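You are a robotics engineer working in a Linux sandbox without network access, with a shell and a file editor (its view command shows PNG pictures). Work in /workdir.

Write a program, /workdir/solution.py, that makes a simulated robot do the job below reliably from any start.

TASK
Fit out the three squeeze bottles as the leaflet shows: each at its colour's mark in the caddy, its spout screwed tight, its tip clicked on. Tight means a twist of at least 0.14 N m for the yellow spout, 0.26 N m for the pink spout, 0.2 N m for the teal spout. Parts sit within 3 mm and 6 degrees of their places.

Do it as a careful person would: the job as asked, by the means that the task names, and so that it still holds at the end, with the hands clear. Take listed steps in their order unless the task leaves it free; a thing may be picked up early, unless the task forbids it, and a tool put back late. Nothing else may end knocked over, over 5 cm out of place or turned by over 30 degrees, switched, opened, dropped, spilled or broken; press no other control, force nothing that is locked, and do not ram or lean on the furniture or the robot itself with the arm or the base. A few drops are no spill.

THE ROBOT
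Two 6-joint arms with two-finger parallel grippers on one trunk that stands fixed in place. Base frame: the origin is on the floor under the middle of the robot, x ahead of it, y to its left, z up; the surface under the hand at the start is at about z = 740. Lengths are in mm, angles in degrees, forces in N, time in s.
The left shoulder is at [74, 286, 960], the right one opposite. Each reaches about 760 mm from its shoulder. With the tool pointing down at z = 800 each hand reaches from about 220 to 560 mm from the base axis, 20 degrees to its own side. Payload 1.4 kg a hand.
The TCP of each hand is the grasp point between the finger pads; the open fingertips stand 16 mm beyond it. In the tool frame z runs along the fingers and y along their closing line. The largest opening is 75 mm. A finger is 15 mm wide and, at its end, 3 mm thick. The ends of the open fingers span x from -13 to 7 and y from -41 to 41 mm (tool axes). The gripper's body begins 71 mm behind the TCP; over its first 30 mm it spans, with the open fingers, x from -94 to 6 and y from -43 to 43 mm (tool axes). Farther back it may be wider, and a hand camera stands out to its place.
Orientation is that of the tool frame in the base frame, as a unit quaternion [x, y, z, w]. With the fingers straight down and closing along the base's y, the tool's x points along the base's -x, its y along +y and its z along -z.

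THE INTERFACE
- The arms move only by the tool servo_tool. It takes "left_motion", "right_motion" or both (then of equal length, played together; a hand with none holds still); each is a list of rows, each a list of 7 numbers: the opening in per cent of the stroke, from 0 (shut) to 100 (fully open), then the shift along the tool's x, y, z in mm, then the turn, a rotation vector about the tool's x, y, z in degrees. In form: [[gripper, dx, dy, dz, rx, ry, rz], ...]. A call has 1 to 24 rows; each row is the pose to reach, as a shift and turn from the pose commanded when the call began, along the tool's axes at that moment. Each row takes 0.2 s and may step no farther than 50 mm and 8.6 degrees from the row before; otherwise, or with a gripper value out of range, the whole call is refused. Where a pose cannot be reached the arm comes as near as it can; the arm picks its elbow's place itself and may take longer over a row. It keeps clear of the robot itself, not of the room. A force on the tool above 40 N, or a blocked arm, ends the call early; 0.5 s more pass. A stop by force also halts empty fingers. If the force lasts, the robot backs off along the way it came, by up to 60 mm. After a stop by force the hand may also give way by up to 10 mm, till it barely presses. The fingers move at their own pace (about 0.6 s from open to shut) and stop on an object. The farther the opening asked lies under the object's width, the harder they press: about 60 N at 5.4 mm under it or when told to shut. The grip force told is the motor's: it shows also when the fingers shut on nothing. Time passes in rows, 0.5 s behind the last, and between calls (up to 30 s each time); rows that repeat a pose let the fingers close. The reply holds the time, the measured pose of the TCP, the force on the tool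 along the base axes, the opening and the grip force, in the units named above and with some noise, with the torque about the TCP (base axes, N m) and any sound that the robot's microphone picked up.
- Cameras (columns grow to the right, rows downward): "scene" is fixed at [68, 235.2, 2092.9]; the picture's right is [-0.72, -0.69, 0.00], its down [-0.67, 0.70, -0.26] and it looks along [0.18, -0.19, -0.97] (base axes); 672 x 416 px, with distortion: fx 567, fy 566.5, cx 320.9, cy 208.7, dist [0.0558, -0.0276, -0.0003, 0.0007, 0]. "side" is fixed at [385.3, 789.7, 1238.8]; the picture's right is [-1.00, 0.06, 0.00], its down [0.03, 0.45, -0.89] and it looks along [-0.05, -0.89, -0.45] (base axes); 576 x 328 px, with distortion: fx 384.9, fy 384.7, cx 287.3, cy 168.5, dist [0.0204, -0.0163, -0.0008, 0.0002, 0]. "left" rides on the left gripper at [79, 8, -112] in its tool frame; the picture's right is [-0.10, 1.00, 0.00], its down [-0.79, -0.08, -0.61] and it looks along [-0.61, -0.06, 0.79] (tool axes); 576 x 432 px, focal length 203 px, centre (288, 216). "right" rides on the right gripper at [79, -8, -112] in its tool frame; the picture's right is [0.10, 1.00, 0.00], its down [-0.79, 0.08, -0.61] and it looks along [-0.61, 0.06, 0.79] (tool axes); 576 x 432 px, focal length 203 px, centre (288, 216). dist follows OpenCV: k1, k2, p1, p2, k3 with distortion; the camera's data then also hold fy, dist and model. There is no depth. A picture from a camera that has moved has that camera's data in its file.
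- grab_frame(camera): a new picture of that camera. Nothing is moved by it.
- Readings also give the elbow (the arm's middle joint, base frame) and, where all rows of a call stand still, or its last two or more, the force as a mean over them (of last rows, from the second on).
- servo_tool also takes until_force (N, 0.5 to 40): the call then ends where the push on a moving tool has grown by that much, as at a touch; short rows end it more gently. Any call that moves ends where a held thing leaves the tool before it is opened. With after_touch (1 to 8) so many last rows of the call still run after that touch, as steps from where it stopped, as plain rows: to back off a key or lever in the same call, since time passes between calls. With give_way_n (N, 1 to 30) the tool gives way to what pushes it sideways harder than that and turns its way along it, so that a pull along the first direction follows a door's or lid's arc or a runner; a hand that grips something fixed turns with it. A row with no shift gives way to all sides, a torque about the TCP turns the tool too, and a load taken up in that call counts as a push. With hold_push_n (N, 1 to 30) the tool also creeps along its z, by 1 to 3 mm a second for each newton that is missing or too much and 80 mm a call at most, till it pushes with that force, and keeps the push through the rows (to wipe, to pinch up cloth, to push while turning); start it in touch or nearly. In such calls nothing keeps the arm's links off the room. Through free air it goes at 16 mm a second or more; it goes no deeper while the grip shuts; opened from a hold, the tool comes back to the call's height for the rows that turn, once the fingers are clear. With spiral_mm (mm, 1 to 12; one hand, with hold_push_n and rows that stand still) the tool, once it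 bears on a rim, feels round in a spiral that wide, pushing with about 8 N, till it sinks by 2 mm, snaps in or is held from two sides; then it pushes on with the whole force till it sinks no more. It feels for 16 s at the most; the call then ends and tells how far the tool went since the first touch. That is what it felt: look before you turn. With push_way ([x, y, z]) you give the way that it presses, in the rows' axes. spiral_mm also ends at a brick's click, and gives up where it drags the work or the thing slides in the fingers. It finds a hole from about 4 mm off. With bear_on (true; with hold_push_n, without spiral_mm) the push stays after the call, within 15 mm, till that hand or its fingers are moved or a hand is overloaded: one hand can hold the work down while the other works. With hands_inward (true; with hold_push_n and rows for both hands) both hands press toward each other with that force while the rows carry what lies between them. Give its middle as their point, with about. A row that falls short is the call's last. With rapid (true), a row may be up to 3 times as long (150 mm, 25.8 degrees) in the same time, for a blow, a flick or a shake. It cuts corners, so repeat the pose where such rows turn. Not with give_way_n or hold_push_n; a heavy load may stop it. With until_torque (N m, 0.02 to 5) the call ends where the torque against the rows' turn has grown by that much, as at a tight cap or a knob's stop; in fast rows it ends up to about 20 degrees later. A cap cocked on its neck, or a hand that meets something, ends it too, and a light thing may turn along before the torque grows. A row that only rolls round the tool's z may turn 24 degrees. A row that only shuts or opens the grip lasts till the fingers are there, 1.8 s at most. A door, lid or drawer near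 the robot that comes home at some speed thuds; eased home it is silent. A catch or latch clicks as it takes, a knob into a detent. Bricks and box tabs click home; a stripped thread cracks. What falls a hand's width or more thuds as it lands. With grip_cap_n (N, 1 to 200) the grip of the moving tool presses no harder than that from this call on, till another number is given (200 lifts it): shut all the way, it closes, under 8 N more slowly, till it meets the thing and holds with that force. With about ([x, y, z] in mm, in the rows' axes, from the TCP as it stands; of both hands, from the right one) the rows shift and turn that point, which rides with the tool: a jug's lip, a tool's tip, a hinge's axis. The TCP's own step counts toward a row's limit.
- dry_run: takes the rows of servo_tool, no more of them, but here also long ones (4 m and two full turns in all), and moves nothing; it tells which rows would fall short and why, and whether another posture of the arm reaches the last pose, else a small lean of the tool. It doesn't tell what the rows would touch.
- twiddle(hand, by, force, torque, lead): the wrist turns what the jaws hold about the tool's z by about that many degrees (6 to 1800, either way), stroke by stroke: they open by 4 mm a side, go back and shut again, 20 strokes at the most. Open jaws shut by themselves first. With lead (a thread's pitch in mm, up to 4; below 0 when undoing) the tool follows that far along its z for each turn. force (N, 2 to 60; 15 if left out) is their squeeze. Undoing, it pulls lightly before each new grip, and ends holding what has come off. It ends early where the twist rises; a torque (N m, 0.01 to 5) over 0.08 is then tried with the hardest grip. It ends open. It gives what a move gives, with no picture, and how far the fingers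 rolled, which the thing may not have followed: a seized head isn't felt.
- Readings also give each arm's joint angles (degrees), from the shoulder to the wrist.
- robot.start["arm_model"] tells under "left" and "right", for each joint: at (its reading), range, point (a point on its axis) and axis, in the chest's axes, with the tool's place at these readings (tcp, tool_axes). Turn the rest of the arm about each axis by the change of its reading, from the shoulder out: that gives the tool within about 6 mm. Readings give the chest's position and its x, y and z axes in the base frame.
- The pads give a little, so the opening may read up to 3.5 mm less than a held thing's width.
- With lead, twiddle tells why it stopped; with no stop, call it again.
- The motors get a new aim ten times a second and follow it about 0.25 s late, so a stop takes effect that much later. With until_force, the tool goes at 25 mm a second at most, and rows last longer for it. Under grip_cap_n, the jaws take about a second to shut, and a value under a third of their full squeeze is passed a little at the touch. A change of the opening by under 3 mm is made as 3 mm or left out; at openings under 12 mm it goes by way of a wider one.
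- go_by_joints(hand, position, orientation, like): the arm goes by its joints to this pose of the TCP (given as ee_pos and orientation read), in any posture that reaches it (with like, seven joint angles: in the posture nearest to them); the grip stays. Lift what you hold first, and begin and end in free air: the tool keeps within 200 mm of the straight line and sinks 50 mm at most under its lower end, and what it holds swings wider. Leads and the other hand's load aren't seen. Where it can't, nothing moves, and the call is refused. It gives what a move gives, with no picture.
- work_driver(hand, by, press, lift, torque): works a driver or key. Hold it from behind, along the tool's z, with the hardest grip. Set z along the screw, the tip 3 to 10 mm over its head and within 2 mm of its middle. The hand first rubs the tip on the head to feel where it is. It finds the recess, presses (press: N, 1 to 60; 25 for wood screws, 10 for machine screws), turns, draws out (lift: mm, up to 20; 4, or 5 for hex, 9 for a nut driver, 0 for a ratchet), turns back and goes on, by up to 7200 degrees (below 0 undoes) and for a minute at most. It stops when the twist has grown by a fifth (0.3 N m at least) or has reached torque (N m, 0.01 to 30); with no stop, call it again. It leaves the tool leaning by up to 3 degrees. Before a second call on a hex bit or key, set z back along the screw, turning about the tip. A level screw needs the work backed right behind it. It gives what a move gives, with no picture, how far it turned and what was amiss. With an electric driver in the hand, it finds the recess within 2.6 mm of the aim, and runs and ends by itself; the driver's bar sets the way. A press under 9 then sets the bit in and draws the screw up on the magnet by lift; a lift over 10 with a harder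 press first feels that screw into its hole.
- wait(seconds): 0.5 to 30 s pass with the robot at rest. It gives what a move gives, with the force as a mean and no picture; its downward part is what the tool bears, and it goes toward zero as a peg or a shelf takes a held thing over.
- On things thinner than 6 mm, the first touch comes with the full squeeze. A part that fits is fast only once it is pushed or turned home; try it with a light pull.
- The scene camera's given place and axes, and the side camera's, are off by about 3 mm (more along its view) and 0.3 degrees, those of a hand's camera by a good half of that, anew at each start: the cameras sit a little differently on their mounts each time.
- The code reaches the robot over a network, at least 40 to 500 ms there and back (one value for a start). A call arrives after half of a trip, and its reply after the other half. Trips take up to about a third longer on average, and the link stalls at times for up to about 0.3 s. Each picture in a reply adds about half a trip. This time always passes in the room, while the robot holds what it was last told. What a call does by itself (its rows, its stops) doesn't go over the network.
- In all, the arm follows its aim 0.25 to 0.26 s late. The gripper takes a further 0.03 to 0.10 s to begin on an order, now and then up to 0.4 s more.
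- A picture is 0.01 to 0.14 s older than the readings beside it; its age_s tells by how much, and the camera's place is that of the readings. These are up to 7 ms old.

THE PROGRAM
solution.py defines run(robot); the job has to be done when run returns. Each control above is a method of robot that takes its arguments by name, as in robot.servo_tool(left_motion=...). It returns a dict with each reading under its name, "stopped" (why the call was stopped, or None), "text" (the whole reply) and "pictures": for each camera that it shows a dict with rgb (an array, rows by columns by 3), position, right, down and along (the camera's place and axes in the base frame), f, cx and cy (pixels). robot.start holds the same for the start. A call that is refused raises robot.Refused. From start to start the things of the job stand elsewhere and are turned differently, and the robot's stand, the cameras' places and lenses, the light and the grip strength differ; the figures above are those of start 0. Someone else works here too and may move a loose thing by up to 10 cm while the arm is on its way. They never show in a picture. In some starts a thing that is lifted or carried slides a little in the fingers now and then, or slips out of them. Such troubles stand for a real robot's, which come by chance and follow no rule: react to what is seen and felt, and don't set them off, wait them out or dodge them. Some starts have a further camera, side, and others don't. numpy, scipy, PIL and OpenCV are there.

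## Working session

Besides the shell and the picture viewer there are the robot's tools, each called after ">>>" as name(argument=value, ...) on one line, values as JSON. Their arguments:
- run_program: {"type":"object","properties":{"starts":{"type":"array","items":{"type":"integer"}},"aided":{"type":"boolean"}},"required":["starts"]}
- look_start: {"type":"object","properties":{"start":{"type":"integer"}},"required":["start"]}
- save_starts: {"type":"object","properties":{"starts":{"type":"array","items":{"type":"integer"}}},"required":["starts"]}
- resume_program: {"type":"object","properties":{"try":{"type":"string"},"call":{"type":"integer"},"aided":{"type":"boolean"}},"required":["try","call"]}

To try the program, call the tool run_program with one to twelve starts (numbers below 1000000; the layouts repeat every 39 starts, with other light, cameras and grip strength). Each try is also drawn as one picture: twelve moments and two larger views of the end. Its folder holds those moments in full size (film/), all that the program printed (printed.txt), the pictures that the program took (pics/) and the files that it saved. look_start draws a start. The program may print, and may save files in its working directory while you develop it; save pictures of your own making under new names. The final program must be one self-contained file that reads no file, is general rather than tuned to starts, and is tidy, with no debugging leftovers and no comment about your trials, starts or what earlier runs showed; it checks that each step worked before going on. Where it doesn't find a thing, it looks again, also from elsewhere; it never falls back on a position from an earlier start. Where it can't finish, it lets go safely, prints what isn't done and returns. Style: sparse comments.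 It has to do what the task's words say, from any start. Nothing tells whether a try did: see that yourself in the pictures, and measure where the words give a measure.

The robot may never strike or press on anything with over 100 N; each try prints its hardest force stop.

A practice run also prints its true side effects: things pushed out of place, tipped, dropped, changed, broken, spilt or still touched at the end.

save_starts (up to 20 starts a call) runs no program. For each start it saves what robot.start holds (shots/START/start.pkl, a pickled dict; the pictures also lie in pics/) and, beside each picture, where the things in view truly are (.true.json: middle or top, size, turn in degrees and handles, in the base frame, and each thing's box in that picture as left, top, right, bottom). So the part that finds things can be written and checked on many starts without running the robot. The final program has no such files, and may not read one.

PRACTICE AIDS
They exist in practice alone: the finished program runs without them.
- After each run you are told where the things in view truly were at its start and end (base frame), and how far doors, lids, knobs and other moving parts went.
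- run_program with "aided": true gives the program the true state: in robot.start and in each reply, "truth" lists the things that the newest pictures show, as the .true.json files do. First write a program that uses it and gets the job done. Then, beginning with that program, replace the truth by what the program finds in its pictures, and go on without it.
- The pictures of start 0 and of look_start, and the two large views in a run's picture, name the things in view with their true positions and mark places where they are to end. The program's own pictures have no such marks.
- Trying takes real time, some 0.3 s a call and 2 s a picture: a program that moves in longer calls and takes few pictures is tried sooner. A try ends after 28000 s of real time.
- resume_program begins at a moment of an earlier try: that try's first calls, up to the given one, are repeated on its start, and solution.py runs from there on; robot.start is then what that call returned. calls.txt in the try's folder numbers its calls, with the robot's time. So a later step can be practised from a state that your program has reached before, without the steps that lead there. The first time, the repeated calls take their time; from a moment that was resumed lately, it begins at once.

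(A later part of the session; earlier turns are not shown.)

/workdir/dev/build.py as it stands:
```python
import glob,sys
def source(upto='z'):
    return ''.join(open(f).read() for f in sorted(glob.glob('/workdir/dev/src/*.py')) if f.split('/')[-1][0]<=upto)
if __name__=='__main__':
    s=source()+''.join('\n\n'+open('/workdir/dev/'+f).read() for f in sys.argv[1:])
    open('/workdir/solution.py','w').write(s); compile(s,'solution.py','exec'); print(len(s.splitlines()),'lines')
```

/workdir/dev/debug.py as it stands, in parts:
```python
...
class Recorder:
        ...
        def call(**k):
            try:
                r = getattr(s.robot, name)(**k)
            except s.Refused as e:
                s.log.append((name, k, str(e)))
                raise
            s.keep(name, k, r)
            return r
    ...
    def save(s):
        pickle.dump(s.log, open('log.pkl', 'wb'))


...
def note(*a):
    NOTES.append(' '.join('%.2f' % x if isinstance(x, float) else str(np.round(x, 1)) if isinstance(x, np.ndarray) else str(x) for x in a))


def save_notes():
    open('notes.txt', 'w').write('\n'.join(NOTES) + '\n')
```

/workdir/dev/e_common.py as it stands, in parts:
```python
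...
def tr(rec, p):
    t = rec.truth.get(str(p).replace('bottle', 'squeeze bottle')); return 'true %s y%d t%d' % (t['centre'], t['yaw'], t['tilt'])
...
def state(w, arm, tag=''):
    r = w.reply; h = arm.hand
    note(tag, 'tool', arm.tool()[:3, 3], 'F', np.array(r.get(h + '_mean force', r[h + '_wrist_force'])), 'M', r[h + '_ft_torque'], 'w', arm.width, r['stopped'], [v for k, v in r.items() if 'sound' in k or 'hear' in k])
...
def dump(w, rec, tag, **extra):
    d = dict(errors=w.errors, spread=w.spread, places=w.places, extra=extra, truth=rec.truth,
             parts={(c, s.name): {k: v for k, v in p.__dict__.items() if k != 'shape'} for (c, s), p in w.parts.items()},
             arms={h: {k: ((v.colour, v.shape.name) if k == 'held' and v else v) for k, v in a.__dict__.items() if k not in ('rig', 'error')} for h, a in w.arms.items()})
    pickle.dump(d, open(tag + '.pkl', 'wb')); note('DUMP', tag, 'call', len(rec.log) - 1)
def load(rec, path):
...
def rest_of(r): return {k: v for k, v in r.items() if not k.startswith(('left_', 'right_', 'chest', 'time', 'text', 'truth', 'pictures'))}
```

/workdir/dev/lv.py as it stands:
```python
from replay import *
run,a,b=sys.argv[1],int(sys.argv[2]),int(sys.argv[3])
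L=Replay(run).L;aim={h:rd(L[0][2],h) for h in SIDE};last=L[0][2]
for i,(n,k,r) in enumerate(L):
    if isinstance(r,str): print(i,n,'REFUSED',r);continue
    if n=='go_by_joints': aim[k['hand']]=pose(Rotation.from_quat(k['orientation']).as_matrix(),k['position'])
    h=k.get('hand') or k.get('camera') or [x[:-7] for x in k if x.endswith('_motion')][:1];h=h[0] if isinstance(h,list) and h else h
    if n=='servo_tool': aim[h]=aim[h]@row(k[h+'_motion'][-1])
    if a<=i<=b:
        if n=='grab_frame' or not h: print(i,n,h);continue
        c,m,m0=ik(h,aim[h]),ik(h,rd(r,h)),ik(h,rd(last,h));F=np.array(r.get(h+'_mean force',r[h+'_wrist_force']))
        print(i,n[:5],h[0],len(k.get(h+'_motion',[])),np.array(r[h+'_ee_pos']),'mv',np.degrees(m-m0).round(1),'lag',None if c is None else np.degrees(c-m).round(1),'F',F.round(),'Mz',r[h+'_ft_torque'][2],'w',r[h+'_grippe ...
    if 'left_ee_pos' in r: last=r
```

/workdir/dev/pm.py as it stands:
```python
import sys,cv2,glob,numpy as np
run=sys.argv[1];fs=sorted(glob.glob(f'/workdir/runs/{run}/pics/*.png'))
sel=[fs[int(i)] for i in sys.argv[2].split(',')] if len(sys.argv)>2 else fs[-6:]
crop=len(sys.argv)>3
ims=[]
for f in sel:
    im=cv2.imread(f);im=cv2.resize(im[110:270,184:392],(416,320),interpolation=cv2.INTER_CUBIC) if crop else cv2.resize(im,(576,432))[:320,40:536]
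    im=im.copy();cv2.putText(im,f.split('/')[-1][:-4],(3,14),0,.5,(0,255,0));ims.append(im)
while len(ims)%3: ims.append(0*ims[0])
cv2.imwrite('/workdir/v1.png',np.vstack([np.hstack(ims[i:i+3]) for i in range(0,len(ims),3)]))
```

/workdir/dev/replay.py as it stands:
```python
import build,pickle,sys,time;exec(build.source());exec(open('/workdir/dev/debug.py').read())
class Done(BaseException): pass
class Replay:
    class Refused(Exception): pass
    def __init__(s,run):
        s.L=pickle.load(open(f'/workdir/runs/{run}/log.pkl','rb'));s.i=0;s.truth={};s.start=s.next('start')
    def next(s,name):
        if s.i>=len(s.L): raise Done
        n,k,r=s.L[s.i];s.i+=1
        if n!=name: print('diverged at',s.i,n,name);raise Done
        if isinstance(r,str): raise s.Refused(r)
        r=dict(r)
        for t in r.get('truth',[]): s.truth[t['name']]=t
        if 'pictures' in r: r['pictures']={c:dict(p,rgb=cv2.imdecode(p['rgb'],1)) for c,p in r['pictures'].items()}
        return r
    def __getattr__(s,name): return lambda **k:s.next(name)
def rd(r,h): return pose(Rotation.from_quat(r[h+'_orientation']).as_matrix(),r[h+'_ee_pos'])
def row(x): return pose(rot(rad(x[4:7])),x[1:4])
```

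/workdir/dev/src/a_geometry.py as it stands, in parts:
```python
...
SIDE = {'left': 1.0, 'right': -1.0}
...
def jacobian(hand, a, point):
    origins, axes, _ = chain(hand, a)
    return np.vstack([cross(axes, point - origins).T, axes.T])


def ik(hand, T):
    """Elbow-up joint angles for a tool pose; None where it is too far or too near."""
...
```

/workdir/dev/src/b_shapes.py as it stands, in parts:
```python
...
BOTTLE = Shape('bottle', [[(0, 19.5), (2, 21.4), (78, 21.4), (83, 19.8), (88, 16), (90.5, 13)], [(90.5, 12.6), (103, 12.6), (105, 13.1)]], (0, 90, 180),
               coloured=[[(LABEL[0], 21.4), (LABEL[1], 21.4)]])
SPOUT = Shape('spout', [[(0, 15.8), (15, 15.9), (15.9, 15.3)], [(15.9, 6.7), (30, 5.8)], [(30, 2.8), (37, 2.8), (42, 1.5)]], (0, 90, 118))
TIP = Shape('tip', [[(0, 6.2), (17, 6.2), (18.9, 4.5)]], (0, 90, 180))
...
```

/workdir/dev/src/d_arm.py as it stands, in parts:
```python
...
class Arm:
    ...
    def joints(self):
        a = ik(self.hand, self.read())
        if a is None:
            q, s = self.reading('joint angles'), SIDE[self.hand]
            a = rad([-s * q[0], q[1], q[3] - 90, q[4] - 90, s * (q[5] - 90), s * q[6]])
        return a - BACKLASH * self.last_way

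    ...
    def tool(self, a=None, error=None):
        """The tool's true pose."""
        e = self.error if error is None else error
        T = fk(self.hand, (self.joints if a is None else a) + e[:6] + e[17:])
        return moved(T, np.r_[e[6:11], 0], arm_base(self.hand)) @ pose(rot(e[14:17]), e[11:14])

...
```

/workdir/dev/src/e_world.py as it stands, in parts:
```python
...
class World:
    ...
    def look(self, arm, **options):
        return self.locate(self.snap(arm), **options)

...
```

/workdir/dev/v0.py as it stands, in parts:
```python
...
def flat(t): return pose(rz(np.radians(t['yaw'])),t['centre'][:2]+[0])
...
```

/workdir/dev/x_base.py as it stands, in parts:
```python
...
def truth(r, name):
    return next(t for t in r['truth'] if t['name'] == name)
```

>>> run_program(starts=[0,7,13], aided=true)

```text
start 0: the program ran to its end; ended at 99 s after 48 calls; force stops 0; side effects: none; picture: runs/009_start0/film.png
truly, at the start (base frame, mm): bottle caddy middle [400.0, -40.0, 767.0], turned -90.0 degrees; yellow squeeze bottle middle [454.0, 122.0, 801.0], turned -151.0 degrees; pink squeeze bottle middle [406.0, 293.0, 761.0], turned 179.0 degrees; teal squeeze bottle middle [318.0, 195.0, 801.0], turned -54.0 degrees; yellow spout middle [427.0, -355.0, 752.0], turned -172.0 degrees; yellow tip middle [343.0, -88.0, 755.0], turned 38.0 degrees; pink spout middle [291.0, -210.0, 765.0], turned -63.0 degrees; pink tip middle [267.0, 32.0, 755.0], turned 21.0 degrees; teal spout middle [431.0, -196.0, 765.0], turned 67.0 degrees; teal tip middle [287.0, -63.0, 755.0], turned 59.0 degrees; bottle board middle [365.0, -40.0, 744.0], turned -90.0 degrees; bottle leaflet middle [666.0, -72.0, 873.0], turned -105.0 degrees
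truly, at the end (base frame, mm): bottle caddy middle [400.0, -40.0, 767.0], turned -90.0 degrees; yellow squeeze bottle middle [454.0, 122.0, 801.0], turned -151.0 degrees; pink squeeze bottle middle [406.0, 293.0, 761.0], turned 179.0 degrees; teal squeeze bottle middle [400.0, -101.0, 809.0], turned 27.0 degrees; yellow spout middle [427.0, -355.0, 752.0], turned -172.0 degrees; yellow tip middle [343.0, -88.0, 755.0], turned 38.0 degrees; pink spout middle [291.0, -210.0, 765.0], turned -63.0 degrees; pink tip middle [267.0, 32.0, 755.0], turned 21.0 degrees; teal spout middle [431.0, -196.0, 765.0], turned 67.0 degrees; teal tip middle [287.0, -63.0, 755.0], turned 59.0 degrees; bottle board middle [365.0, -40.0, 744.0], turned -90.0 degrees; bottle leaflet middle [666.0, -72.0, 873.0], turned -105.0 degrees

start 7: the program ran to its end; ended at 231 s after 127 calls; force stops 0; side effects: none; picture: runs/009_start7/film.png
truly, at the start (base frame, mm): bottle caddy middle [390.0, 85.0, 767.0], turned -95.0 degrees; yellow squeeze bottle middle [437.0, 242.0, 801.0], turned 164.0 degrees; pink squeeze bottle middle [474.0, 341.0, 801.0], turned 69.0 degrees; teal squeeze bottle middle [290.0, 303.0, 801.0], turned -15.0 degrees; yellow spout middle [319.0, -194.0, 756.0], turned 141.0 degrees; yellow tip middle [306.0, 58.0, 755.0], turned 75.0 degrees; pink spout middle [256.0, -97.0, 765.0], turned 39.0 degrees; pink tip middle [248.0, 151.0, 749.0], turned -154.0 degrees; teal spout middle [441.0, -58.0, 765.0], turned 20.0 degrees; teal tip middle [270.0, 126.0, 755.0], turned 31.0 degrees; bottle board middle [356.0, 88.0, 744.0], turned -95.0 degrees
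truly, at the end (base frame, mm): bottle caddy middle [392.0, 85.0, 767.0], turned -95.0 degrees; yellow squeeze bottle middle [398.0, 147.0, 809.0], turned 60.0 degrees; pink squeeze bottle middle [473.0, 342.0, 801.0], turned 69.0 degrees; teal squeeze bottle middle [290.0, 303.0, 801.0], turned -15.0 degrees; yellow spout middle [522.0, 324.0, 752.0], turned 14.0 degrees; yellow tip middle [306.0, 58.0, 755.0], turned 75.0 degrees; pink spout middle [256.0, -96.0, 765.0], turned 40.0 degrees; pink tip middle [248.0, 151.0, 749.0], turned -154.0 degrees; teal spout middle [441.0, -58.0, 765.0], turned 20.0 degrees; teal tip middle [270.0, 126.0, 755.0], turned 31.0 degrees; bottle board middle [356.0, 88.0, 744.0], turned -95.0 degrees; bottle leaflet middle [655.0, 208.0, 873.0], turned -80.0 degrees

start 13: the program ran to its end; ended at 245 s after 116 calls; force stops 0; side effects: none; picture: runs/009_start13/film.png
truly, at the start (base frame, mm): bottle caddy middle [408.0, -10.0, 767.0], turned -72.0 degrees; yellow squeeze bottle middle [510.0, 139.0, 761.0], turned -90.0 degrees; pink squeeze bottle middle [336.0, 192.0, 801.0], turned 120.0 degrees; teal squeeze bottle middle [265.0, 180.0, 801.0], turned 99.0 degrees; yellow spout middle [359.0, -354.0, 752.0], turned 92.0 degrees; yellow tip middle [311.0, -78.0, 755.0], turned -55.0 degrees; pink spout middle [310.0, -222.0, 765.0], turned 93.0 degrees; pink tip middle [291.0, 85.0, 755.0], turned 137.0 degrees; teal spout middle [393.0, -194.0, 765.0], turned 122.0 degrees; teal tip middle [267.0, -25.0, 755.0], turned -64.0 degrees; bottle board middle [360.0, -7.0, 744.0], turned -88.0 degrees; bottle leaflet middle [669.0, 28.0, 873.0], turned -110.0 degrees
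truly, at the end (base frame, mm): bottle caddy middle [408.0, -10.0, 767.0], turned -72.0 degrees; yellow squeeze bottle middle [388.0, 49.0, 809.0], turned -33.0 degrees; pink squeeze bottle middle [336.0, 192.0, 801.0], turned 120.0 degrees; teal squeeze bottle middle [265.0, 180.0, 801.0], turned 99.0 degrees; yellow spout middle [301.0, 23.0, 761.0], turned 174.0 degrees; yellow tip middle [311.0, -79.0, 755.0], turned -61.0 degrees; pink spout middle [312.0, -222.0, 765.0], turned 5.0 degrees; pink tip middle [291.0, 86.0, 755.0], turned 95.0 degrees; teal spout middle [395.0, -193.0, 765.0], turned 35.0 degrees; teal tip middle [267.0, -26.0, 755.0], turned -58.0 degrees
```

```bash
cd /workdir; for s in 0 7 13; do echo == $s; grep -v cand runs/009_start$s/notes.txt | tail -n +2 | cut -c1-220; done
```

```text
== 0
move True left 0 4.00 [313.  195.4 819.4] [ 398.5 -100.   827. ] call 25
loose teal bottle 0.44 [ 0.  -0.5 -0.2] 0.09
loose teal bottle 0.52 [0.1 0.2 0. ] 0.11
gripped teal bottle 0.49 41.60 22.9
held teal bottle 0.64 [ 0.4  0.  -1.4] [ 0.7 -0.2 -0. ]
held teal bottle 0.61 [-0.1 -0.1  0.1] [-0.1 -0.1  0. ]
settle 0.30
held teal bottle 0.67 [ 0.1  0.  -0.1] [0.2 0.  0. ]
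settle 0.54
in 20 tool [398.3 -99.5 838. ] F [ 4.4 -3.8 -0. ] M [-0.01, 0.04, -0.04] w 41.60 None []
in 8 tool [399.  -99.3 830.9] F [ 4.4 -4.4  0.1] M [-0.01, 0.07, 0.0] w 41.60 None []
in 0 tool [399.  -99.1 828.2] F [ 4.3 -4.3  1.7] M [0.07, 0.02, -0.02] w 41.60 None []
Traceback (most recent call last):
  File "solution.py", line 1638, in run
    let_go(w, arm); arm.line(backed(arm.tool(), 60), 8); w.look(arm); note(tr(rec, b))
                    ~~~~~~~~^^^^^^^^^^^^^^^^^^^^^^^^^^^
  File "solution.py", line 643, in line
    raise Trouble('a straight move is out of reach')
<run_path>.Trouble: a straight move is out of reach

== 7
move True left 0 4.00 [438.6 236.9 819.6] [395.3 142.  827. ] call 25
loose yellow bottle 0.52 [-0.1 -0.8 -0.4] 0.09
loose yellow bottle 0.61 [-0.1  0.3  0. ] 0.03
gripped yellow bottle 0.69 42.20 20.4
held yellow bottle 0.73 [ 0.8 -0.  -1.5] [ 0.4 -0.1  0. ]
held yellow bottle 0.51 [ 0.5 -0.  -0.3] [ 0.3 -0.   0. ]
settle 0.46
held yellow bottle 0.55 [ 0.2  0.1 -0.4] [0.1 0.1 0. ]
settle 1.20
in 20 tool [395.3 141.4 845.5] F [ 0.2 -0.1  1. ] M [0.01, 0.05, 0.02] w 42.20 None []
in 8 tool [395.2 141.2 832.9] F [ 0.2 -0.   1.1] M [0.01, -0.03, -0.03] w 42.20 None []
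in 0 tool [394.7 141.1 826.1] F [-0.4 -0.3  3.4] M [-0.07, -0.06, 0.01] w 42.20 None []
true [395.0, 148.0, 809.0] y141 t0
DUMP bottle call 56
move False right 62 9.00 [ 309.3 -205.   763.4] [328.3 -95.1 765.7] call 57
loose yellow spout 0.61 [ 0.5  0.4 -0.1] 0.65
loose yellow spout 0.61 [ 0.2  0.  -0. ] 0.13
gripped yellow spout 4.58 31.00 27.1
held yellow spout 0.41 [-4.   0.5 -2.6] [ 0.6  1.  -1.1]
held yellow spout 0.11 [-0.8  0.  -0.7] [ 0.2  0.1 -0.3]
down yellow spout 4.31 751.85 6.02
loose yellow spout 0.39 [ 2.8  1.1 -0.2] 0.01
true [340.0, -88.0, 770.0] y134 t0
move True left 0 12.00 [340.1 -88.4 769.3] [395.2 142.1 868.5] call 81
loose yellow spout 0.46 [-1.7 -4.5  0.1] 0.01
loose yellow spout 0.50 [-0.1 -0.1 -0. ] 0.01
gripped yellow spout 0.86 30.40 27.2
held yellow spout 0.65 [1.3 0.  2.1] [-0.5 -0.7  0. ]
held yellow spout 0.33 [-0.4 -0.4  1.5] [2.9 0.1 0. ]
bottle 0.54 [-0.3  0.9  0. ]
settle 1.73
held yellow spout 0.37 [-0.7 -0.3  1.1] [ 0.6 -0.3  0. ]
bottle 0.63 [-0.1 -0.5  0. ]
settle 0.49
true [394.0, 148.0, 890.0] y-119 t2 true [395.0, 148.0, 809.0] y141 t0
DUMP over call 109
on 13 tool [394.4 144.  886.2] F [-1.2  0.2  1. ] M [-0.01, 0.01, -0.05] w 30.40 None []
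true [393.0, 149.0, 884.0] y-117 t3 true [395.0, 148.0, 809.0] y141 t0
on 9 tool [394.3 143.2 885. ] F [ 2.8 -1.2  3.8] M [-0.09, 0.0, -0.02] w 30.40 None []
true [394.0, 149.0, 884.0] y-117 t3 true [396.0, 148.0, 809.0] y141 t0
on 5 tool [394.  143.1 884. ] F [ 2.6 -1.2  8.1] M [-0.05, -0.08, -0.01] w 30.40 None []
true [394.0, 149.0, 883.0] y-117 t3 true [396.0, 148.0, 809.0] y141 t0
on 0 tool [394.8 142.4 884.7] F [ 2.7 -1.2 11.1] M [-0.04, -0.09, -0.02] w 30.40 None []
true [393.0, 149.0, 883.0] y-117 t1 true [395.0, 148.0, 809.0] y141 t0
on -5 tool [393.9 143.2 883.9] F [ 2.1 -1.2 12.2] M [-0.05, -0.12, -0.01] w 30.40 None []
true [393.0, 149.0, 883.0] y-117 t1 true [395.0, 148.0, 809.0] y141 t0
DUMP on call 119
{'stopped': None, 'fingers rolled': 180.0, 'strokes': 3} 221.10
 tool [405.8 140.5 885.5] F [-2.5  1.2 -0.2] M [0.01, 0.0, 0.01] w 46.90 None []
true [522.0, 324.0, 752.0] y14 t118 true [398.0, 147.0, 809.0] y60 t0
{'stopped': 'the jaws are shut, and hold nothing', 'fingers rolled': 0.0, 'strokes': 0} 226.20
 tool [406.6 140.7 885.3] F [-2.   1.  -0.3] M [0.02, 0.0, 0.01] w 0.00 the jaws are shut, and hold nothing []
true [522.0, 324.0, 752.0] y14 t118 true [398.0, 147.0, 809.0] y60 t0
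{'stopped': 'the jaws are shut, and hold nothing', 'fingers rolled': 0.0, 'strokes': 0} 228.60
 tool [406.4 140.8 885.1] F [-2.3  1.2 -0.1] M [-0.02, -0.01, -0.02] w 0.00 the jaws are shut, and hold nothing []
true [522.0, 324.0, 752.0] y14 t118 true [398.0, 147.0, 809.0] y60 t0
{'stopped': 'the jaws are shut, and hold nothing', 'fingers rolled': 0.0, 'strokes': 0} 231.00
 tool [406.5 140.7 885.1] F [-2.   0.9 -0.2] M [-0.02, -0.01, 0.01] w 0.00 the jaws are shut, and hold nothing []
true [522.0, 324.0, 752.0] y14 t118 true [398.0, 147.0, 809.0] y60 t0
== 13
move False left 106 4.00 [530.1 124.9 766. ] [393.8 343.3 765.5] call 25
loose yellow bottle 0.55 [-0.3 -0.2  0.9] 0.75
loose yellow bottle 0.58 [-0.1 -0.3  0.3] 0.25
gripped yellow bottle 0.82 41.80 21.2
held yellow bottle 0.37 [-0.9 -0.2 -1.6] [0.  0.4 0.1]
held yellow bottle 0.57 [-0.2 -0.  -0.5] [-0.3  0.2 -1.2]
down yellow bottle 0.93 739.66 89.17
loose yellow bottle 0.45 [ 9.4  1.8 -0.2] 0.43
true [394.0, 341.0, 762.0] y8 t90
move False left 62 4.00 [403.1 348.4 764.3] [436.9 300.  808.8] call 48
loose yellow bottle 0.70 [ 2.  -0.2  0.9] 0.80
loose yellow bottle 0.66 [-0.3  0.  -0.3] 0.34
gripped yellow bottle 2.28 42.20 22.4
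held yellow bottle 0.70 [ 0.7 -0.1 -2.4] [-0.4  0.4  0.7]
held yellow bottle 0.39 [-0.8 -0.3  1.5] [-0.1 -0.2  0.3]
down yellow bottle 0.75 740.34 0.55
loose yellow bottle 0.39 [-0.7 -1.2 -0.3] 0.04
true [426.0, 309.0, 792.0] y-15 t0
move True left 0 4.00 [441.3 297.7 809.7] [391.5  39.1 827. ] call 71
loose yellow bottle 0.41 [-2.8  1.6  0.6] 0.18
loose yellow bottle 0.38 [-0.   0.   0.1] 0.09
gripped yellow bottle 0.45 41.80 20.8
held yellow bottle 0.50 [ 1.6 -0.  -3.1] [ 1.1 -0.5  0. ]
held yellow bottle 0.59 [ 0.2 -0.1 -0.3] [ 0.1 -0.   0. ]
settle 0.49
held yellow bottle 0.54 [-0.1 -0.1 -0. ] [-0.1 -0.1  0. ]
settle 0.35
in 20 tool [392.5  38.1 843.4] F [0.3 0.4 0.8] M [0.04, 0.01, 0.01] w 41.80 None []
in 8 tool [392.9  38.2 831.1] F [0.1 0.1 1.4] M [0.05, -0.02, 0.02] w 41.80 None []
in 0 tool [392.   38.5 826.3] F [ 2.9 -1.2  6.4] M [-0.06, -0.16, -0.07] w 41.80 None []
true [388.0, 49.0, 809.0] y-33 t0
DUMP bottle call 92
move False right 90 9.00 [ 341.6 -365.5  764.5] [312.5   6.3 773.9] call 93
loose yellow spout 0.76 [-0.3  0.2 -0.1] 0.39
loose yellow spout 0.54 [ 0.4 -1.   0. ] 0.42
gripped yellow spout 0.31 30.60 28.7
held yellow spout 0.52 [-1.4 -0.1 -0.4] [ 0.  -0.4 -0.8]
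held yellow spout 0.42 [-0.7  0.2  0.4] [ 0.  -0.1 -0.5]
down yellow spout 0.79 749.26 87.89
loose yellow spout 0.24 [-4.2  0.9 -0.2] 6.68
true [301.0, 23.0, 761.0] y174 t118
move False left -34 9.00 [306.1  12.8 770.5] [302.3   9.  767.3] call 115
ent call last):
  File "solution.py", line 1641, in run
    g, B = bring(w, rec, s, goal, UP * 28, [b]); arm = g.arm
           ~~~~~^^^^^^^^^^^^^^^^^^^^^^^^^^^^^^^
  File "solution.py", line 1595, in bring
    take(w, p, g, A)
    ~~~~^^^^^^^^^^^^
  File "solution.py", line 1476, in take
    go(world, arm, backed(tool, APPROACH))
    ~~^^^^^^^^^^^^^^^^^^^^^^^^^^^^^^^^^^^^
  File "solution.py", line 1439, in go
    arm.travel(a)
    ~~~~~~~~~~^^^
  File "solution.py", line 682, in travel
    raise Trouble(f'no free way for the {self.hand} arm')
<run_path>.Trouble: no free way for the left arm
```

```bash
cd /workdir/dev; ls ../runs/009_start7/pics | tail -14; python pm.py 009_start7 -12,-11,-10,-9,-7,-5 crop; python lv.py 009_start7 95 121 | cut -c1-200
```

```text
139_left.json
139_left.png
141_left.json
141_left.png
144_left.json
144_left.png
147_left.json
147_left.png
149_left.json
149_left.png
151_left.json
151_left.png
153_left.json
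153_left.png
95 servo l 7 [342.  -91.7 800.7] mv [ 0.1 -1.6 -2.5  4.6  0.   0. ] lag [-0.1 -2.1 -0.6  0.2 -0.  -0.1] F [-0. -0. -2.] Mz 0.02 w 30.4  
96 grab_frame left
97 servo l 22 [396.8 149.3 894.5] mv [ 35.1 -28.5  29.3  -1.5   1.1  72. ] lag [ 0.3  1.1  0.7 -0.5  0.6  0.4] F [ 0. -0.  1.] Mz 0.01 w 30.4  
98 grab_frame left
99 servo l 3 [396.4 149.  889.7] mv [-0.1  2.5 -2.5  2.3 -0.1 -0.8] lag [ 0.1  1.  -1.   0.5  0.1 -0.7] F [-3.  2. -1.] Mz 0.01 w 30.4  
100 servo l 3 [401.5 147.4 897.3] mv [-0.  -1.4  0.  -0.9 -0.2 -1.4] lag [ 0.  -1.1  0.1 -0.4  0.1 -0.5] F [ 2. -1.  0.] Mz 0.02 w 30.4  
101 servo l 3 [396.7 149.3 889.6] mv [0.2 1.4 0.  0.9 0.  1.8] lag [ 0.4  0.8  0.1  0.3 -0.1  0.3] F [-2.  1.  0.] Mz -0.01 w 30.4  
102 servo l 3 [397.4 149.2 890.7] mv [-0.  -0.2  0.1 -0.2 -0.  -0.7] lag [ 0.1 -1.9 -0.  -0.8 -0.  -0.7] F [-0. -0. -1.] Mz 0.05 w 30.4  
103 servo l 3 [397.9 149.3 891.5] mv [-0.  -0.  -0.1  0.1  0.  -0.6] lag [ 0.1 -2.   0.2 -1.1 -0.1 -0.5] F [ 1. -0. -1.] Mz 0.02 w 30.4  
104 grab_frame left
105 servo l 3 [394.4 149.2 891.8] mv [-0.   0.1  0.   0.8 -0.   1.9] lag [ 0.1 -0.5  0.1  0.1 -0.   0.4] F [-0.  0. -1.] Mz -0.02 w 30.4  
106 servo l 3 [396.1 148.3 891.5] mv [-0.  -0.  -0.  -0.4 -0.   0.1] lag [ 0.1 -0.4  0.1 -1.  -0.  -0.2] F [-0.  0. -0.] Mz -0.01 w 30.4  
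107 servo l 3 [397.1 148.  891.3] mv [ 0.  -0.1  0.1 -0.3 -0.4 -1.4] lag [ 0.  -0.4 -0.  -0.7 -0.8 -0.5] F [ 0. -0. -0.] Mz -0.02 w 30.4  
108 servo l 3 [396.7 147.6 891.4] mv [ 0.   0.1 -0.1  0.1 -0.6 -1.1] lag [-0.  -0.5  0.2 -0.4 -0.5 -0.4] F [ 0.  0. -0.] Mz 0.03 w 30.4  
109 grab_frame left
110 servo l 5 [396.1 149.5 884.8] mv [ 0.3  1.   0.2 -0.1  0.2  1.7] lag [ 0.2  1.  -0.1 -0.1  0.9  0.4] F [-1.  0.  1.] Mz -0.05 w 30.4  
111 grab_frame left
112 servo l 4 [396.5 149.2 884.9] mv [-0.  -0.  -0.  -0.1  0.  -0.1] lag [ 0.1 -0.5  1.6 -1.4  0.9  0. ] F [ 3. -1.  4.] Mz -0.02 w 30.4  
113 grab_frame left
114 servo l 6 [396.5 148.8 884. ] mv [-0.   0.1  0.1 -0.2 -0.   0. ] lag [ 0.1  1.   2.1 -2.1  0.8 -0.1] F [ 3. -1.  8.] Mz -0.01 w 30.4  
115 grab_frame left
116 servo l 7 [396.  148.4 883.3] mv [-0.1 -0.4  0.7 -0.7  0.1  0. ] lag [ 0.2  1.8  2.2 -2.5  0.8 -0. ] F [ 3. -1. 11.] Mz -0.02 w 30.4  
117 grab_frame left
118 servo l 9 [395.9 148.4 883. ] mv [ 0.  -0.3  0.4 -0.4 -0.1 -0. ] lag [ 0.   2.3  2.3 -3.1  0.9 -0. ] F [ 2. -1. 12.] Mz -0.01 w 30.4  
119 grab_frame left
120 twidd l 0 [407.8 145.7 884.6] mv [ 0.6  3.4 -5.9  3.1  0.8  5.4] lag [-0.6 -1.1  8.2 -6.3  0.1 -5.4] F [-2.  1. -0.] Mz 0.01 w 46.9  {'fingers rolled': 180.0, 'strokes': 3}
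121 grab_frame left
```

View /workdir/v1.png

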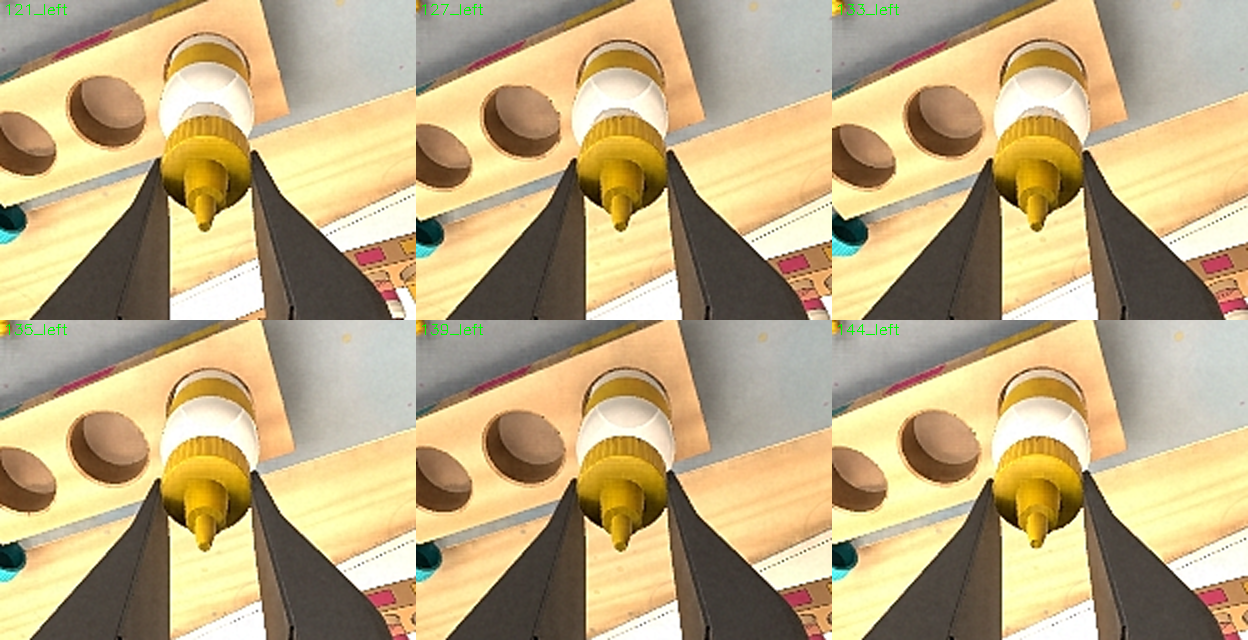

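```bash
cd /workdir/dev; sed -n 105,112p ../runs/009_start7/calls.txt | cut -c1-150; cat > e3.py <<'EOF'
def roll(w, arm, deg, step=12, **o):
    n = int(abs(deg) / step)
    rows = [[arm.opening / .75, 0, 0, 0, 0, 0, deg * (i + 1) / n] for i in range(n)]
    r = w.call('servo_tool', **{arm.hand + '_motion': rows + rows[-1:] * 2}, **o); arm.aim = None
    return r
def run(robot):
    rec = Recorder(robot)
    try:
        w, x = load(rec, '009_start7/over'); c = x['c']; arm = w.arms[x['hand']]
        b, s, t = (w.parts[c, k] for k in (BOTTLE, SPOUT, TIP))
        def tell(tag): 
            note(tag, rest_of(w.reply), w.reply['time_s'], 'J6 %.0f' % np.degrees(arm.joints[5])); state(w, arm); w.look(arm); note('   ', tr(rec, s), tr(rec, b), rec.truth['bottle caddy']['centre'], rec.truth['bottle caddy']['yaw'])
        w.call('servo_tool', left_motion=[[0] * 7] * 3, hold_push_n=10, spiral_mm=4); arm.aim = None; note(w.reply['text']); tell('spiral')
        dump(w, rec, 'in', **x)
        roll(w, arm, -24, hold_push_n=8); tell('back')
        for k in range(4):
            roll(w, arm, 36, hold_push_n=8); tell('on')
    except Exception:
        note(traceback.format_exc()[-600:])
    finally:
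        rec.save(); save_notes()
EOF
python build.py debug.py e_common.py e3.py
```

```text
105 187.2 s servo_tool
106 188.5 s servo_tool
107 189.7 s servo_tool
108 191.0 s servo_tool
109 191.1 s grab_frame
110 192.9 s servo_tool
111 193.0 s grab_frame
112 194.6 s servo_tool
1645 lines
```

>>> resume_program(try="009_start7", call=109, aided=true)

```text
start 7: the program ran to its end; ended at 220 s after 12 calls; force stops 0; side effects: sq yellow spout is still touched; picture: runs/010_start7/film.png
truly, at the start (base frame, mm): bottle caddy middle [390.0, 85.0, 767.0], turned -95.0 degrees; yellow squeeze bottle middle [437.0, 242.0, 801.0], turned 164.0 degrees; pink squeeze bottle middle [474.0, 341.0, 801.0], turned 69.0 degrees; teal squeeze bottle middle [290.0, 303.0, 801.0], turned -15.0 degrees; yellow spout middle [319.0, -194.0, 756.0], turned 141.0 degrees; yellow tip middle [306.0, 58.0, 755.0], turned 75.0 degrees; pink spout middle [256.0, -97.0, 765.0], turned 39.0 degrees; pink tip middle [248.0, 151.0, 749.0], turned -154.0 degrees; teal spout middle [441.0, -58.0, 765.0], turned 20.0 degrees; teal tip middle [270.0, 126.0, 755.0], turned 31.0 degrees; bottle board middle [356.0, 88.0, 744.0], turned -95.0 degrees
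truly, at the end (base frame, mm): bottle caddy middle [391.0, 85.0, 767.0], turned -95.0 degrees; yellow squeeze bottle middle [396.0, 148.0, 809.0], turned 153.0 degrees; pink squeeze bottle middle [474.0, 341.0, 801.0], turned 69.0 degrees; teal squeeze bottle middle [290.0, 303.0, 801.0], turned -15.0 degrees; yellow spout middle [397.0, 149.0, 873.0], turned 121.0 degrees; yellow tip middle [306.0, 58.0, 755.0], turned 75.0 degrees; pink spout middle [256.0, -97.0, 765.0], turned 39.0 degrees; pink tip middle [248.0, 151.0, 749.0], turned -154.0 degrees; teal spout middle [441.0, -58.0, 765.0], turned 20.0 degrees; teal tip middle [270.0, 126.0, 755.0], turned 31.0 degrees; bottle board middle [356.0, 88.0, 744.0], turned -95.0 degrees; bottle leaflet middle [655.0, 208.0, 873.0], turned -80.0 degrees
```

```bash
cd /workdir; cut -c1-330 runs/010_start7/notes.txt | grep -v "^left_\|^right_\|^chest"
```

```text
time_s: 210.1
left joints allow a turn about the tool's z of: [120.0, -120.0]
the left tool went since the first touch: [-0.2, -1.4, -0.2]
spiral {'stopped': None, "left joints allow a turn about the tool's z of": [120.0, -120.0], 'the left tool went since the first touch': [-0.2, -1.4, -0.2]} 210.10 J6 2
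 tool [397.3 140.3 874.9] F [0.4 0.1 8.2] M [0.02, -0.04, 0.01] w 30.40 None []
    true [396.0, 146.0, 874.0] y-120 t1 true [396.0, 146.0, 809.0] y140 t1 [390.0, 85.0, 767.0] -95.00
DUMP in call 2
back {'stopped': None, "left joints allow a turn about the tool's z of": [140.0, -90.0]} 211.80 J6 21
 tool [398.  141.8 875.9] F [ 3.  -0.4  9.3] M [0.17, -0.07, -0.1] w 30.40 None []
    true [397.0, 146.0, 874.0] y-97 t1 true [396.0, 146.0, 809.0] y160 t1 [390.0, 85.0, 767.0] -95.00
on {'stopped': None, "left joints allow a turn about the tool's z of": [110.0, -130.0]} 213.70 J6 -8
 tool [395.1 140.4 875.5] F [-0.4  0.3  8.8] M [0.06, 0.0, 0.07] w 30.40 None []
    true [395.0, 148.0, 874.0] y-130 t1 true [395.0, 147.0, 809.0] y158 t1 [390.0, 85.0, 767.0] -95.00
on {'stopped': None, "left joints allow a turn about the tool's z of": [70.0, -170.0]} 215.60 J6 -41
 tool [394.8 141.8 875.5] F [ 1.9 -1.9  9.7] M [0.07, 0.07, 0.13] w 30.40 None []
    true [396.0, 148.0, 874.0] y-166 t1 true [395.0, 147.0, 809.0] y156 t1 [390.0, 85.0, 767.0] -95.00
on {'stopped': None, "left joints allow a turn about the tool's z of": [40.0, -200.0]} 217.60 J6 -74
 tool [393.8 142.9 875.3] F [ 0.9 -1.8  9.5] M [0.07, 0.16, 0.05] w 30.40 None []
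    true [396.0, 150.0, 874.0] y158 t1 true [395.0, 148.0, 809.0] y154 t1 [390.0, 85.0, 767.0] -95.00
on {'stopped': None, "left joints allow a turn about the tool's z of": [0.0, -240.0]} 219.60 J6 -111
 tool [393.7 144.4 874.6] F [-0.1 -1.6  9.4] M [0.11, 0.14, 0.04] w 30.40 None []
    true [397.0, 149.0, 873.0] y121 t1 true [396.0, 148.0, 809.0] y153 t1 [390.0, 85.0, 767.0] -95.00
```

```bash
cd /workdir/dev; cat >> e_common.py <<'EOF'
def roll(w, arm, deg, step=12, rest=2, **o):
    n = int(np.ceil(abs(deg) / step))
    rows = [[arm.opening / .75, 0, 0, 0, 0, 0, deg * (i + 1) / n] for i in range(n)]
    r = w.call('servo_tool', **{arm.hand + '_motion': rows + rows[-1:] * rest}, **o); arm.aim = None
    return r
def short(r): return {k[-22:]: v for k, v in rest_of(r).items() if v and 'allow' not in k}
def teller(w, rec, arm, *parts):
    def tell(tag):
        r = w.reply; h = arm.hand
        head = (tag, short(r), 't%.0f' % r['time_s'], 'J6 %.0f' % np.degrees(arm.joints[5]), arm.tool()[:3, 3], 'F', np.array(r.get(h + '_mean force', r[h + '_wrist_force'])), 'M', r[h + '_ft_torque'], 'w', arm.width, r[h + '_gripper_force'])
        w.look(arm); note(*head, *[tr(rec, p)[4:] for p in parts], 'C', rec.truth['bottle caddy']['centre'][:2], rec.truth['bottle caddy']['yaw'])
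    return tell
def jaw(w, arm, opening, **o):
    arm.opening = opening; return w.call('servo_tool', **{arm.hand + '_motion': [[opening / .75] + [0] * 6] * 2}, **o)
EOF
cat > e3.py <<'EOF'
def run(robot):
    rec = Recorder(robot)
    try:
        w, x = load(rec, '010_start7/in'); c = x['c']; arm = w.arms[x['hand']]
        b, s, t = (w.parts[c, k] for k in (BOTTLE, SPOUT, TIP)); tell = teller(w, rec, arm, s, b)
        roll(w, arm, 90, hold_push_n=8); tell('on')
        w.call('twiddle', hand=arm.hand, by=180, force=20, lead=3); arm.aim = None; tell('twiddle'); arm.held = None
        for k in range(9):
            jaw(w, arm, 40); roll(w, arm, -(50 - np.degrees(arm.joints[5])), 24); tell('back')
            jaw(w, arm, 0, grip_cap_n=60); tell('shut')
            roll(w, arm, 100, 12, hold_push_n=[8, 8, 8, 8, 8, 8, 15, 22, 30][k], until_torque=0.4); tell('on')
            dump(w, rec, 's%d' % k, **x)
    except Exception:
        note(traceback.format_exc()[-600:])
    finally:
        rec.save(); save_notes()
EOF
python build.py debug.py e_common.py e3.py
```

```text
1654 lines
```

>>> resume_program(try="010_start7", call=111, aided=true)

```text
start 7: the program ran to its end; ended at 320 s after 67 calls; force stops 0; side effects: sq yellow is still touched; sq yellow spout is still touched; picture: runs/011_start7/film.png
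truly, at the start (base frame, mm): bottle caddy middle [390.0, 85.0, 767.0], turned -95.0 degrees; yellow squeeze bottle middle [437.0, 242.0, 801.0], turned 164.0 degrees; pink squeeze bottle middle [474.0, 341.0, 801.0], turned 69.0 degrees; teal squeeze bottle middle [290.0, 303.0, 801.0], turned -15.0 degrees; yellow spout middle [319.0, -194.0, 756.0], turned 141.0 degrees; yellow tip middle [306.0, 58.0, 755.0], turned 75.0 degrees; pink spout middle [256.0, -97.0, 765.0], turned 39.0 degrees; pink tip middle [248.0, 151.0, 749.0], turned -154.0 degrees; teal spout middle [441.0, -58.0, 765.0], turned 20.0 degrees; teal tip middle [270.0, 126.0, 755.0], turned 31.0 degrees; bottle board middle [356.0, 88.0, 744.0], turned -95.0 degrees
truly, at the end (base frame, mm): bottle caddy middle [394.0, 86.0, 767.0], turned -96.0 degrees; yellow squeeze bottle middle [401.0, 147.0, 809.0], turned -66.0 degrees; pink squeeze bottle middle [474.0, 341.0, 801.0], turned 69.0 degrees; teal squeeze bottle middle [290.0, 303.0, 801.0], turned -15.0 degrees; yellow spout middle [400.0, 147.0, 872.0], turned 126.0 degrees; yellow tip middle [307.0, 58.0, 755.0], turned 75.0 degrees; pink spout middle [256.0, -96.0, 765.0], turned 39.0 degrees; pink tip middle [248.0, 151.0, 749.0], turned -154.0 degrees; teal spout middle [441.0, -58.0, 765.0], turned 20.0 degrees; teal tip middle [270.0, 126.0, 755.0], turned 31.0 degrees; bottle board middle [356.0, 88.0, 744.0], turned -95.0 degrees; bottle leaflet middle [655.0, 208.0, 873.0], turned -80.0 degrees
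```

```bash
cd /workdir; sed -n 108,114p runs/010_start7/calls.txt; cut -c1-330 runs/011_start7/notes.txt | grep -v DUMP
```

```text
108 191.0 s servo_tool
109 191.1 s grab_frame
110 210.1 s servo_tool
111 210.2 s grab_frame
112 211.8 s servo_tool
113 211.9 s grab_frame
114 213.7 s servo_tool
on {} t213 J6 -80 [392.9 142.  875.2] F [ 0.4 -2.   9.5] M [0.05, 0.17, 0.09] w 30.40 27.50  [396.0, 149.0, 874.0] y152 t1  [396.0, 148.0, 809.0] y137 t1 C [390.0, 85.0] -95.00
twiddle {'fingers rolled': 180.0, 'strokes': 3} t237 J6 -76 [394.  146.9 879.5] F [ 1.3 -1.2  0.6] M [0.0, 0.01, 0.02] w 47.50 0.00  [395.0, 147.0, 873.0] y-24 t0  [395.0, 147.0, 809.0] y56 t0 C [391.0, 85.0] -95.00
back {} t241 J6 38 [394.6 146.4 875.5] F [ 2.7 -0.8  0.3] M [-0.03, 0.05, -0.08] w 39.60 0.00  [396.0, 146.0, 873.0] y-20 t0  [396.0, 146.0, 809.0] y61 t0 C [391.0, 85.0] -95.00
shut {} t242 J6 39 [393.7 144.3 874.8] F [ 1.9 -1.   0.1] M [-0.04, 0.0, -0.03] w 30.70 57.50  [395.0, 149.0, 874.0] y-20 t2  [395.0, 148.0, 810.0] y61 t2 C [391.0, 85.0] -95.00
on {} t245 J6 -50 [395.4 146.1 873.4] F [ 1.6 -1.9  9.4] M [0.01, 0.01, 0.05] w 30.70 57.00  [399.0, 153.0, 873.0] y-118 t4  [396.0, 150.0, 810.0] y35 t4 C [391.0, 85.0] -95.00
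back {} t250 J6 38 [394.7 143.9 859.7] F [ 1.8 -1.1  2. ] M [-0.05, 0.01, -0.02] w 40.60 0.00  [396.0, 147.0, 873.0] y-110 t0  [396.0, 147.0, 810.0] y43 t0 C [391.0, 85.0] -95.00
shut {} t251 J6 39 [393.9 141.3 858.5] F [ 2.  -0.8  2.4] M [-0.03, -0.03, -0.03] w 36.60 57.20  [396.0, 146.0, 873.0] y-109 t1  [396.0, 146.0, 810.0] y43 t1 C [391.0, 85.0] -95.00
on {} t255 J6 -49 [394.1 144.6 861.9] F [ 1.3 -2.2 10. ] M [0.08, 0.1, 0.06] w 30.00 56.50  [397.0, 152.0, 873.0] y156 t3  [397.0, 149.0, 810.0] y-37 t3 C [392.0, 85.0] -95.00
back {} t260 J6 38 [391.9 143.  855.2] F [ 1.7 -1.3  5.5] M [0.06, 0.01, -0.07] w 38.60 48.70  [399.0, 148.0, 873.0] y-135 t1  [398.0, 147.0, 810.0] y33 t1 C [392.0, 85.0] -95.00
shut {} t261 J6 38 [390.4 140.4 854.9] F [ 1.2 -0.4  4.9] M [0.06, 0.01, -0.05] w 38.60 47.80  [399.0, 148.0, 873.0] y-134 t1  [398.0, 147.0, 810.0] y33 t1 C [392.0, 85.0] -95.00
on {} t264 J6 -50 [393.2 147.9 854.4] F [ 1.1 -1.  10.3] M [-0.02, -0.08, 0.14] w 38.60 47.40  [399.0, 148.0, 872.0] y129 t1  [398.0, 148.0, 810.0] y-64 t1 C [392.0, 85.0] -95.00
back {} t268 J6 39 [394.5 143.6 844.4] F [ 2.3 -1.4  5.1] M [0.09, -0.1, -0.07] w 41.90 13.60  [399.0, 147.0, 872.0] y-136 t0  [399.0, 147.0, 810.0] y32 t0 C [393.0, 86.0] -96.00
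shut {} t270 J6 40 [392.4 139.7 844.2] F [ 2.6 -1.   5.1] M [0.06, -0.03, -0.01] w 41.20 53.90  [399.0, 147.0, 872.0] y-135 t0  [399.0, 147.0, 809.0] y32 t0 C [393.0, 86.0] -96.00
on {} t273 J6 -49 [392.9 147.1 843.3] F [ 1.3 -1.4 10. ] M [0.05, 0.04, 0.11] w 41.20 53.70  [398.0, 150.0, 873.0] y128 t2  [398.0, 148.0, 810.0] y-65 t2 C [393.0, 86.0] -96.00
back {} t277 J6 38 [394.1 143.1 843.5] F [ 1.4 -0.9  9.3] M [0.14, -0.08, -0.12] w 41.90 13.80  [400.0, 148.0, 872.0] y-137 t0  [399.0, 147.0, 809.0] y30 t0 C [393.0, 86.0] -96.00
shut {} t279 J6 38 [392.4 140.3 843.3] F [ 1.5 -0.6  8.9] M [0.14, -0.07, -0.07] w 41.20 53.70  [400.0, 147.0, 872.0] y-137 t0  [399.0, 147.0, 809.0] y31 t0 C [393.0, 86.0] -96.00
on {} t282 J6 -50 [393.2 146.9 843.3] F [ 1.9 -1.8 10.7] M [0.04, 0.1, 0.14] w 41.20 54.60  [397.0, 149.0, 873.0] y126 t1  [398.0, 148.0, 810.0] y-66 t1 C [393.0, 86.0] -96.00
back {} t286 J6 38 [394.5 142.8 842.7] F [ 2.  -1.   9.5] M [0.12, -0.06, -0.12] w 41.90 14.30  [400.0, 148.0, 872.0] y-138 t0  [400.0, 147.0, 809.0] y30 t0 C [393.0, 86.0] -96.00
shut {} t288 J6 38 [392.9 139.9 842.8] F [ 1.5 -0.4  9.4] M [0.13, -0.1, -0.01] w 41.20 54.20  [400.0, 148.0, 872.0] y-137 t0  [400.0, 147.0, 809.0] y30 t0 C [393.0, 86.0] -96.00
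on {} t291 J6 -50 [393.7 146.7 842.7] F [ 1.2 -1.6 10.5] M [0.02, 0.06, 0.12] w 41.20 54.20  [398.0, 149.0, 873.0] y126 t1  [398.0, 148.0, 810.0] y-67 t1 C [393.0, 86.0] -96.00
back {} t296 J6 37 [394.4 143.3 842.3] F [ 2.2 -0.9  9.4] M [0.13, -0.07, -0.12] w 41.90 14.30  [400.0, 148.0, 872.0] y-138 t0  [400.0, 148.0, 809.0] y29 t0 C [393.0, 86.0] -96.00
shut {} t297 J6 38 [392.9 140.5 842.2] F [ 2.  -0.6  8.7] M [0.18, -0.07, -0.09] w 41.20 54.20  [400.0, 148.0, 872.0] y-137 t0  [400.0, 147.0, 809.0] y30 t0 C [393.0, 86.0] -96.00
on {} t301 J6 -49 [394.1 145.8 840.8] F [ 1.  -1.  16.6] M [-0.23, 0.26, 0.15] w 41.20 53.70  [399.0, 148.0, 872.0] y126 t1  [400.0, 147.0, 809.0] y-66 t1 C [393.0, 86.0] -96.00
back {} t304 J6 38 [394.7 142.2 835.8] F [ 1.6 -1.  13.2] M [0.13, -0.09, -0.15] w 42.20 14.40  [400.0, 147.0, 872.0] y-139 t0  [400.0, 147.0, 809.0] y28 t0 C [393.0, 86.0] -96.00
shut {} t306 J6 39 [392.9 139.5 835.6] F [ 0.7  0.3 12.8] M [0.02, -0.14, -0.02] w 41.60 53.80  [400.0, 147.0, 872.0] y-139 t0  [400.0, 147.0, 809.0] y29 t0 C [393.0, 86.0] -96.00
on {} t310 J6 -49 [393.4 146.1 834.3] F [-0.7 -1.2 23.7] M [-0.06, 0.34, 0.15] w 41.60 54.10  [397.0, 148.0, 873.0] y125 t1  [398.0, 147.0, 810.0] y-68 t1 C [393.0, 86.0] -96.00
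back {} t313 J6 37 [395.8 143.5 830.4] F [ 0.1 -0.  20. ] M [0.34, -0.3, -0.26] w 41.90 13.60  [403.0, 150.0, 873.0] y-139 t2  [401.0, 148.0, 810.0] y28 t2 C [394.0, 86.0] -96.00
shut {} t315 J6 38 [394.3 141.4 830.1] F [-0.   0.5 19.8] M [0.36, -0.21, -0.06] w 41.20 54.40  [402.0, 150.0, 873.0] y-138 t2  [401.0, 148.0, 810.0] y29 t2 C [394.0, 86.0] -96.00
on {} t319 J6 -48 [393.8 147.3 826.3] F [-2.  -0.8 31.4] M [-0.28, 0.35, 0.25] w 41.20 54.50  [400.0, 147.0, 872.0] y126 t1  [401.0, 147.0, 809.0] y-66 t0 C [394.0, 86.0] -96.00
```

```bash
cd /workdir/dev; cat > t23.py <<'EOF'
from replay import *
X=[];Y=[];A=[]
for run in ['009_start7','009_start13','009_start0','008_start13']:
    L=Replay(run).L;aim={h:rd(L[0][2],h) for h in SIDE}
    for i,(n,k,r) in enumerate(L):
        if n=='twiddle' or isinstance(r,str): break
        if n!='servo_tool': continue
        h=[x[:-7] for x in k if x.endswith('_motion')][0];aim[h]=aim[h]@row(k[h+'_motion'][-1])
        c,m=ik(h,aim[h]),ik(h,rd(r,h))
        F=np.array(r.get(h+'_mean force',r[h+'_wrist_force']));M=np.array(r[h+'_ft_torque'])
        J=jacobian(h,m,rd(r,h)[:3,3]);tau=J[:3].T@F/1000+J[3:].T@M
        X.append(c-m);Y.append(tau);A.append(m)
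X,Y=np.array(X),np.array(Y)
for j in range(6):
    p=np.polyfit(X[:,j],Y[:,j],1);print(j,p,np.std(Y[:,j]-np.polyval(p,X[:,j])),np.std(Y[:,j]))
import matplotlib;matplotlib.use('Agg');import matplotlib.pyplot as plt
f,ax=plt.subplots(2,3,figsize=(12,6))
for j in range(6): ax.flat[j].plot(np.degrees(X[:,j]),Y[:,j],'.')
f.savefig('/workdir/v1.png')
EOF
python t23.py
```

```text
0 [-16.83   0.03] 0.14392220215574175 0.1722013300105772
1 [-9.18 -0.1 ] 0.7068409188724779 0.7239884391611328
2 [-47.05  -0.02] 0.5276530426903593 0.8237914063811599
3 [3.6  0.05] 0.531710490834282 0.5348711523273667
4 [-1.59  0.  ] 0.07856251282287441 0.08011557708177407
5 [-2.86  0.  ] 0.06431438896546046 0.07116158054326405Traceback (most recent call last):
  File "/workdir/dev/t23.py", line 16, in <module>
    import matplotlib;matplotlib.use('Agg');import matplotlib.pyplot as plt
    ^^^^^^^^^^^^^^^^^
ModuleNotFoundError: No module named 'matplotlib'
```

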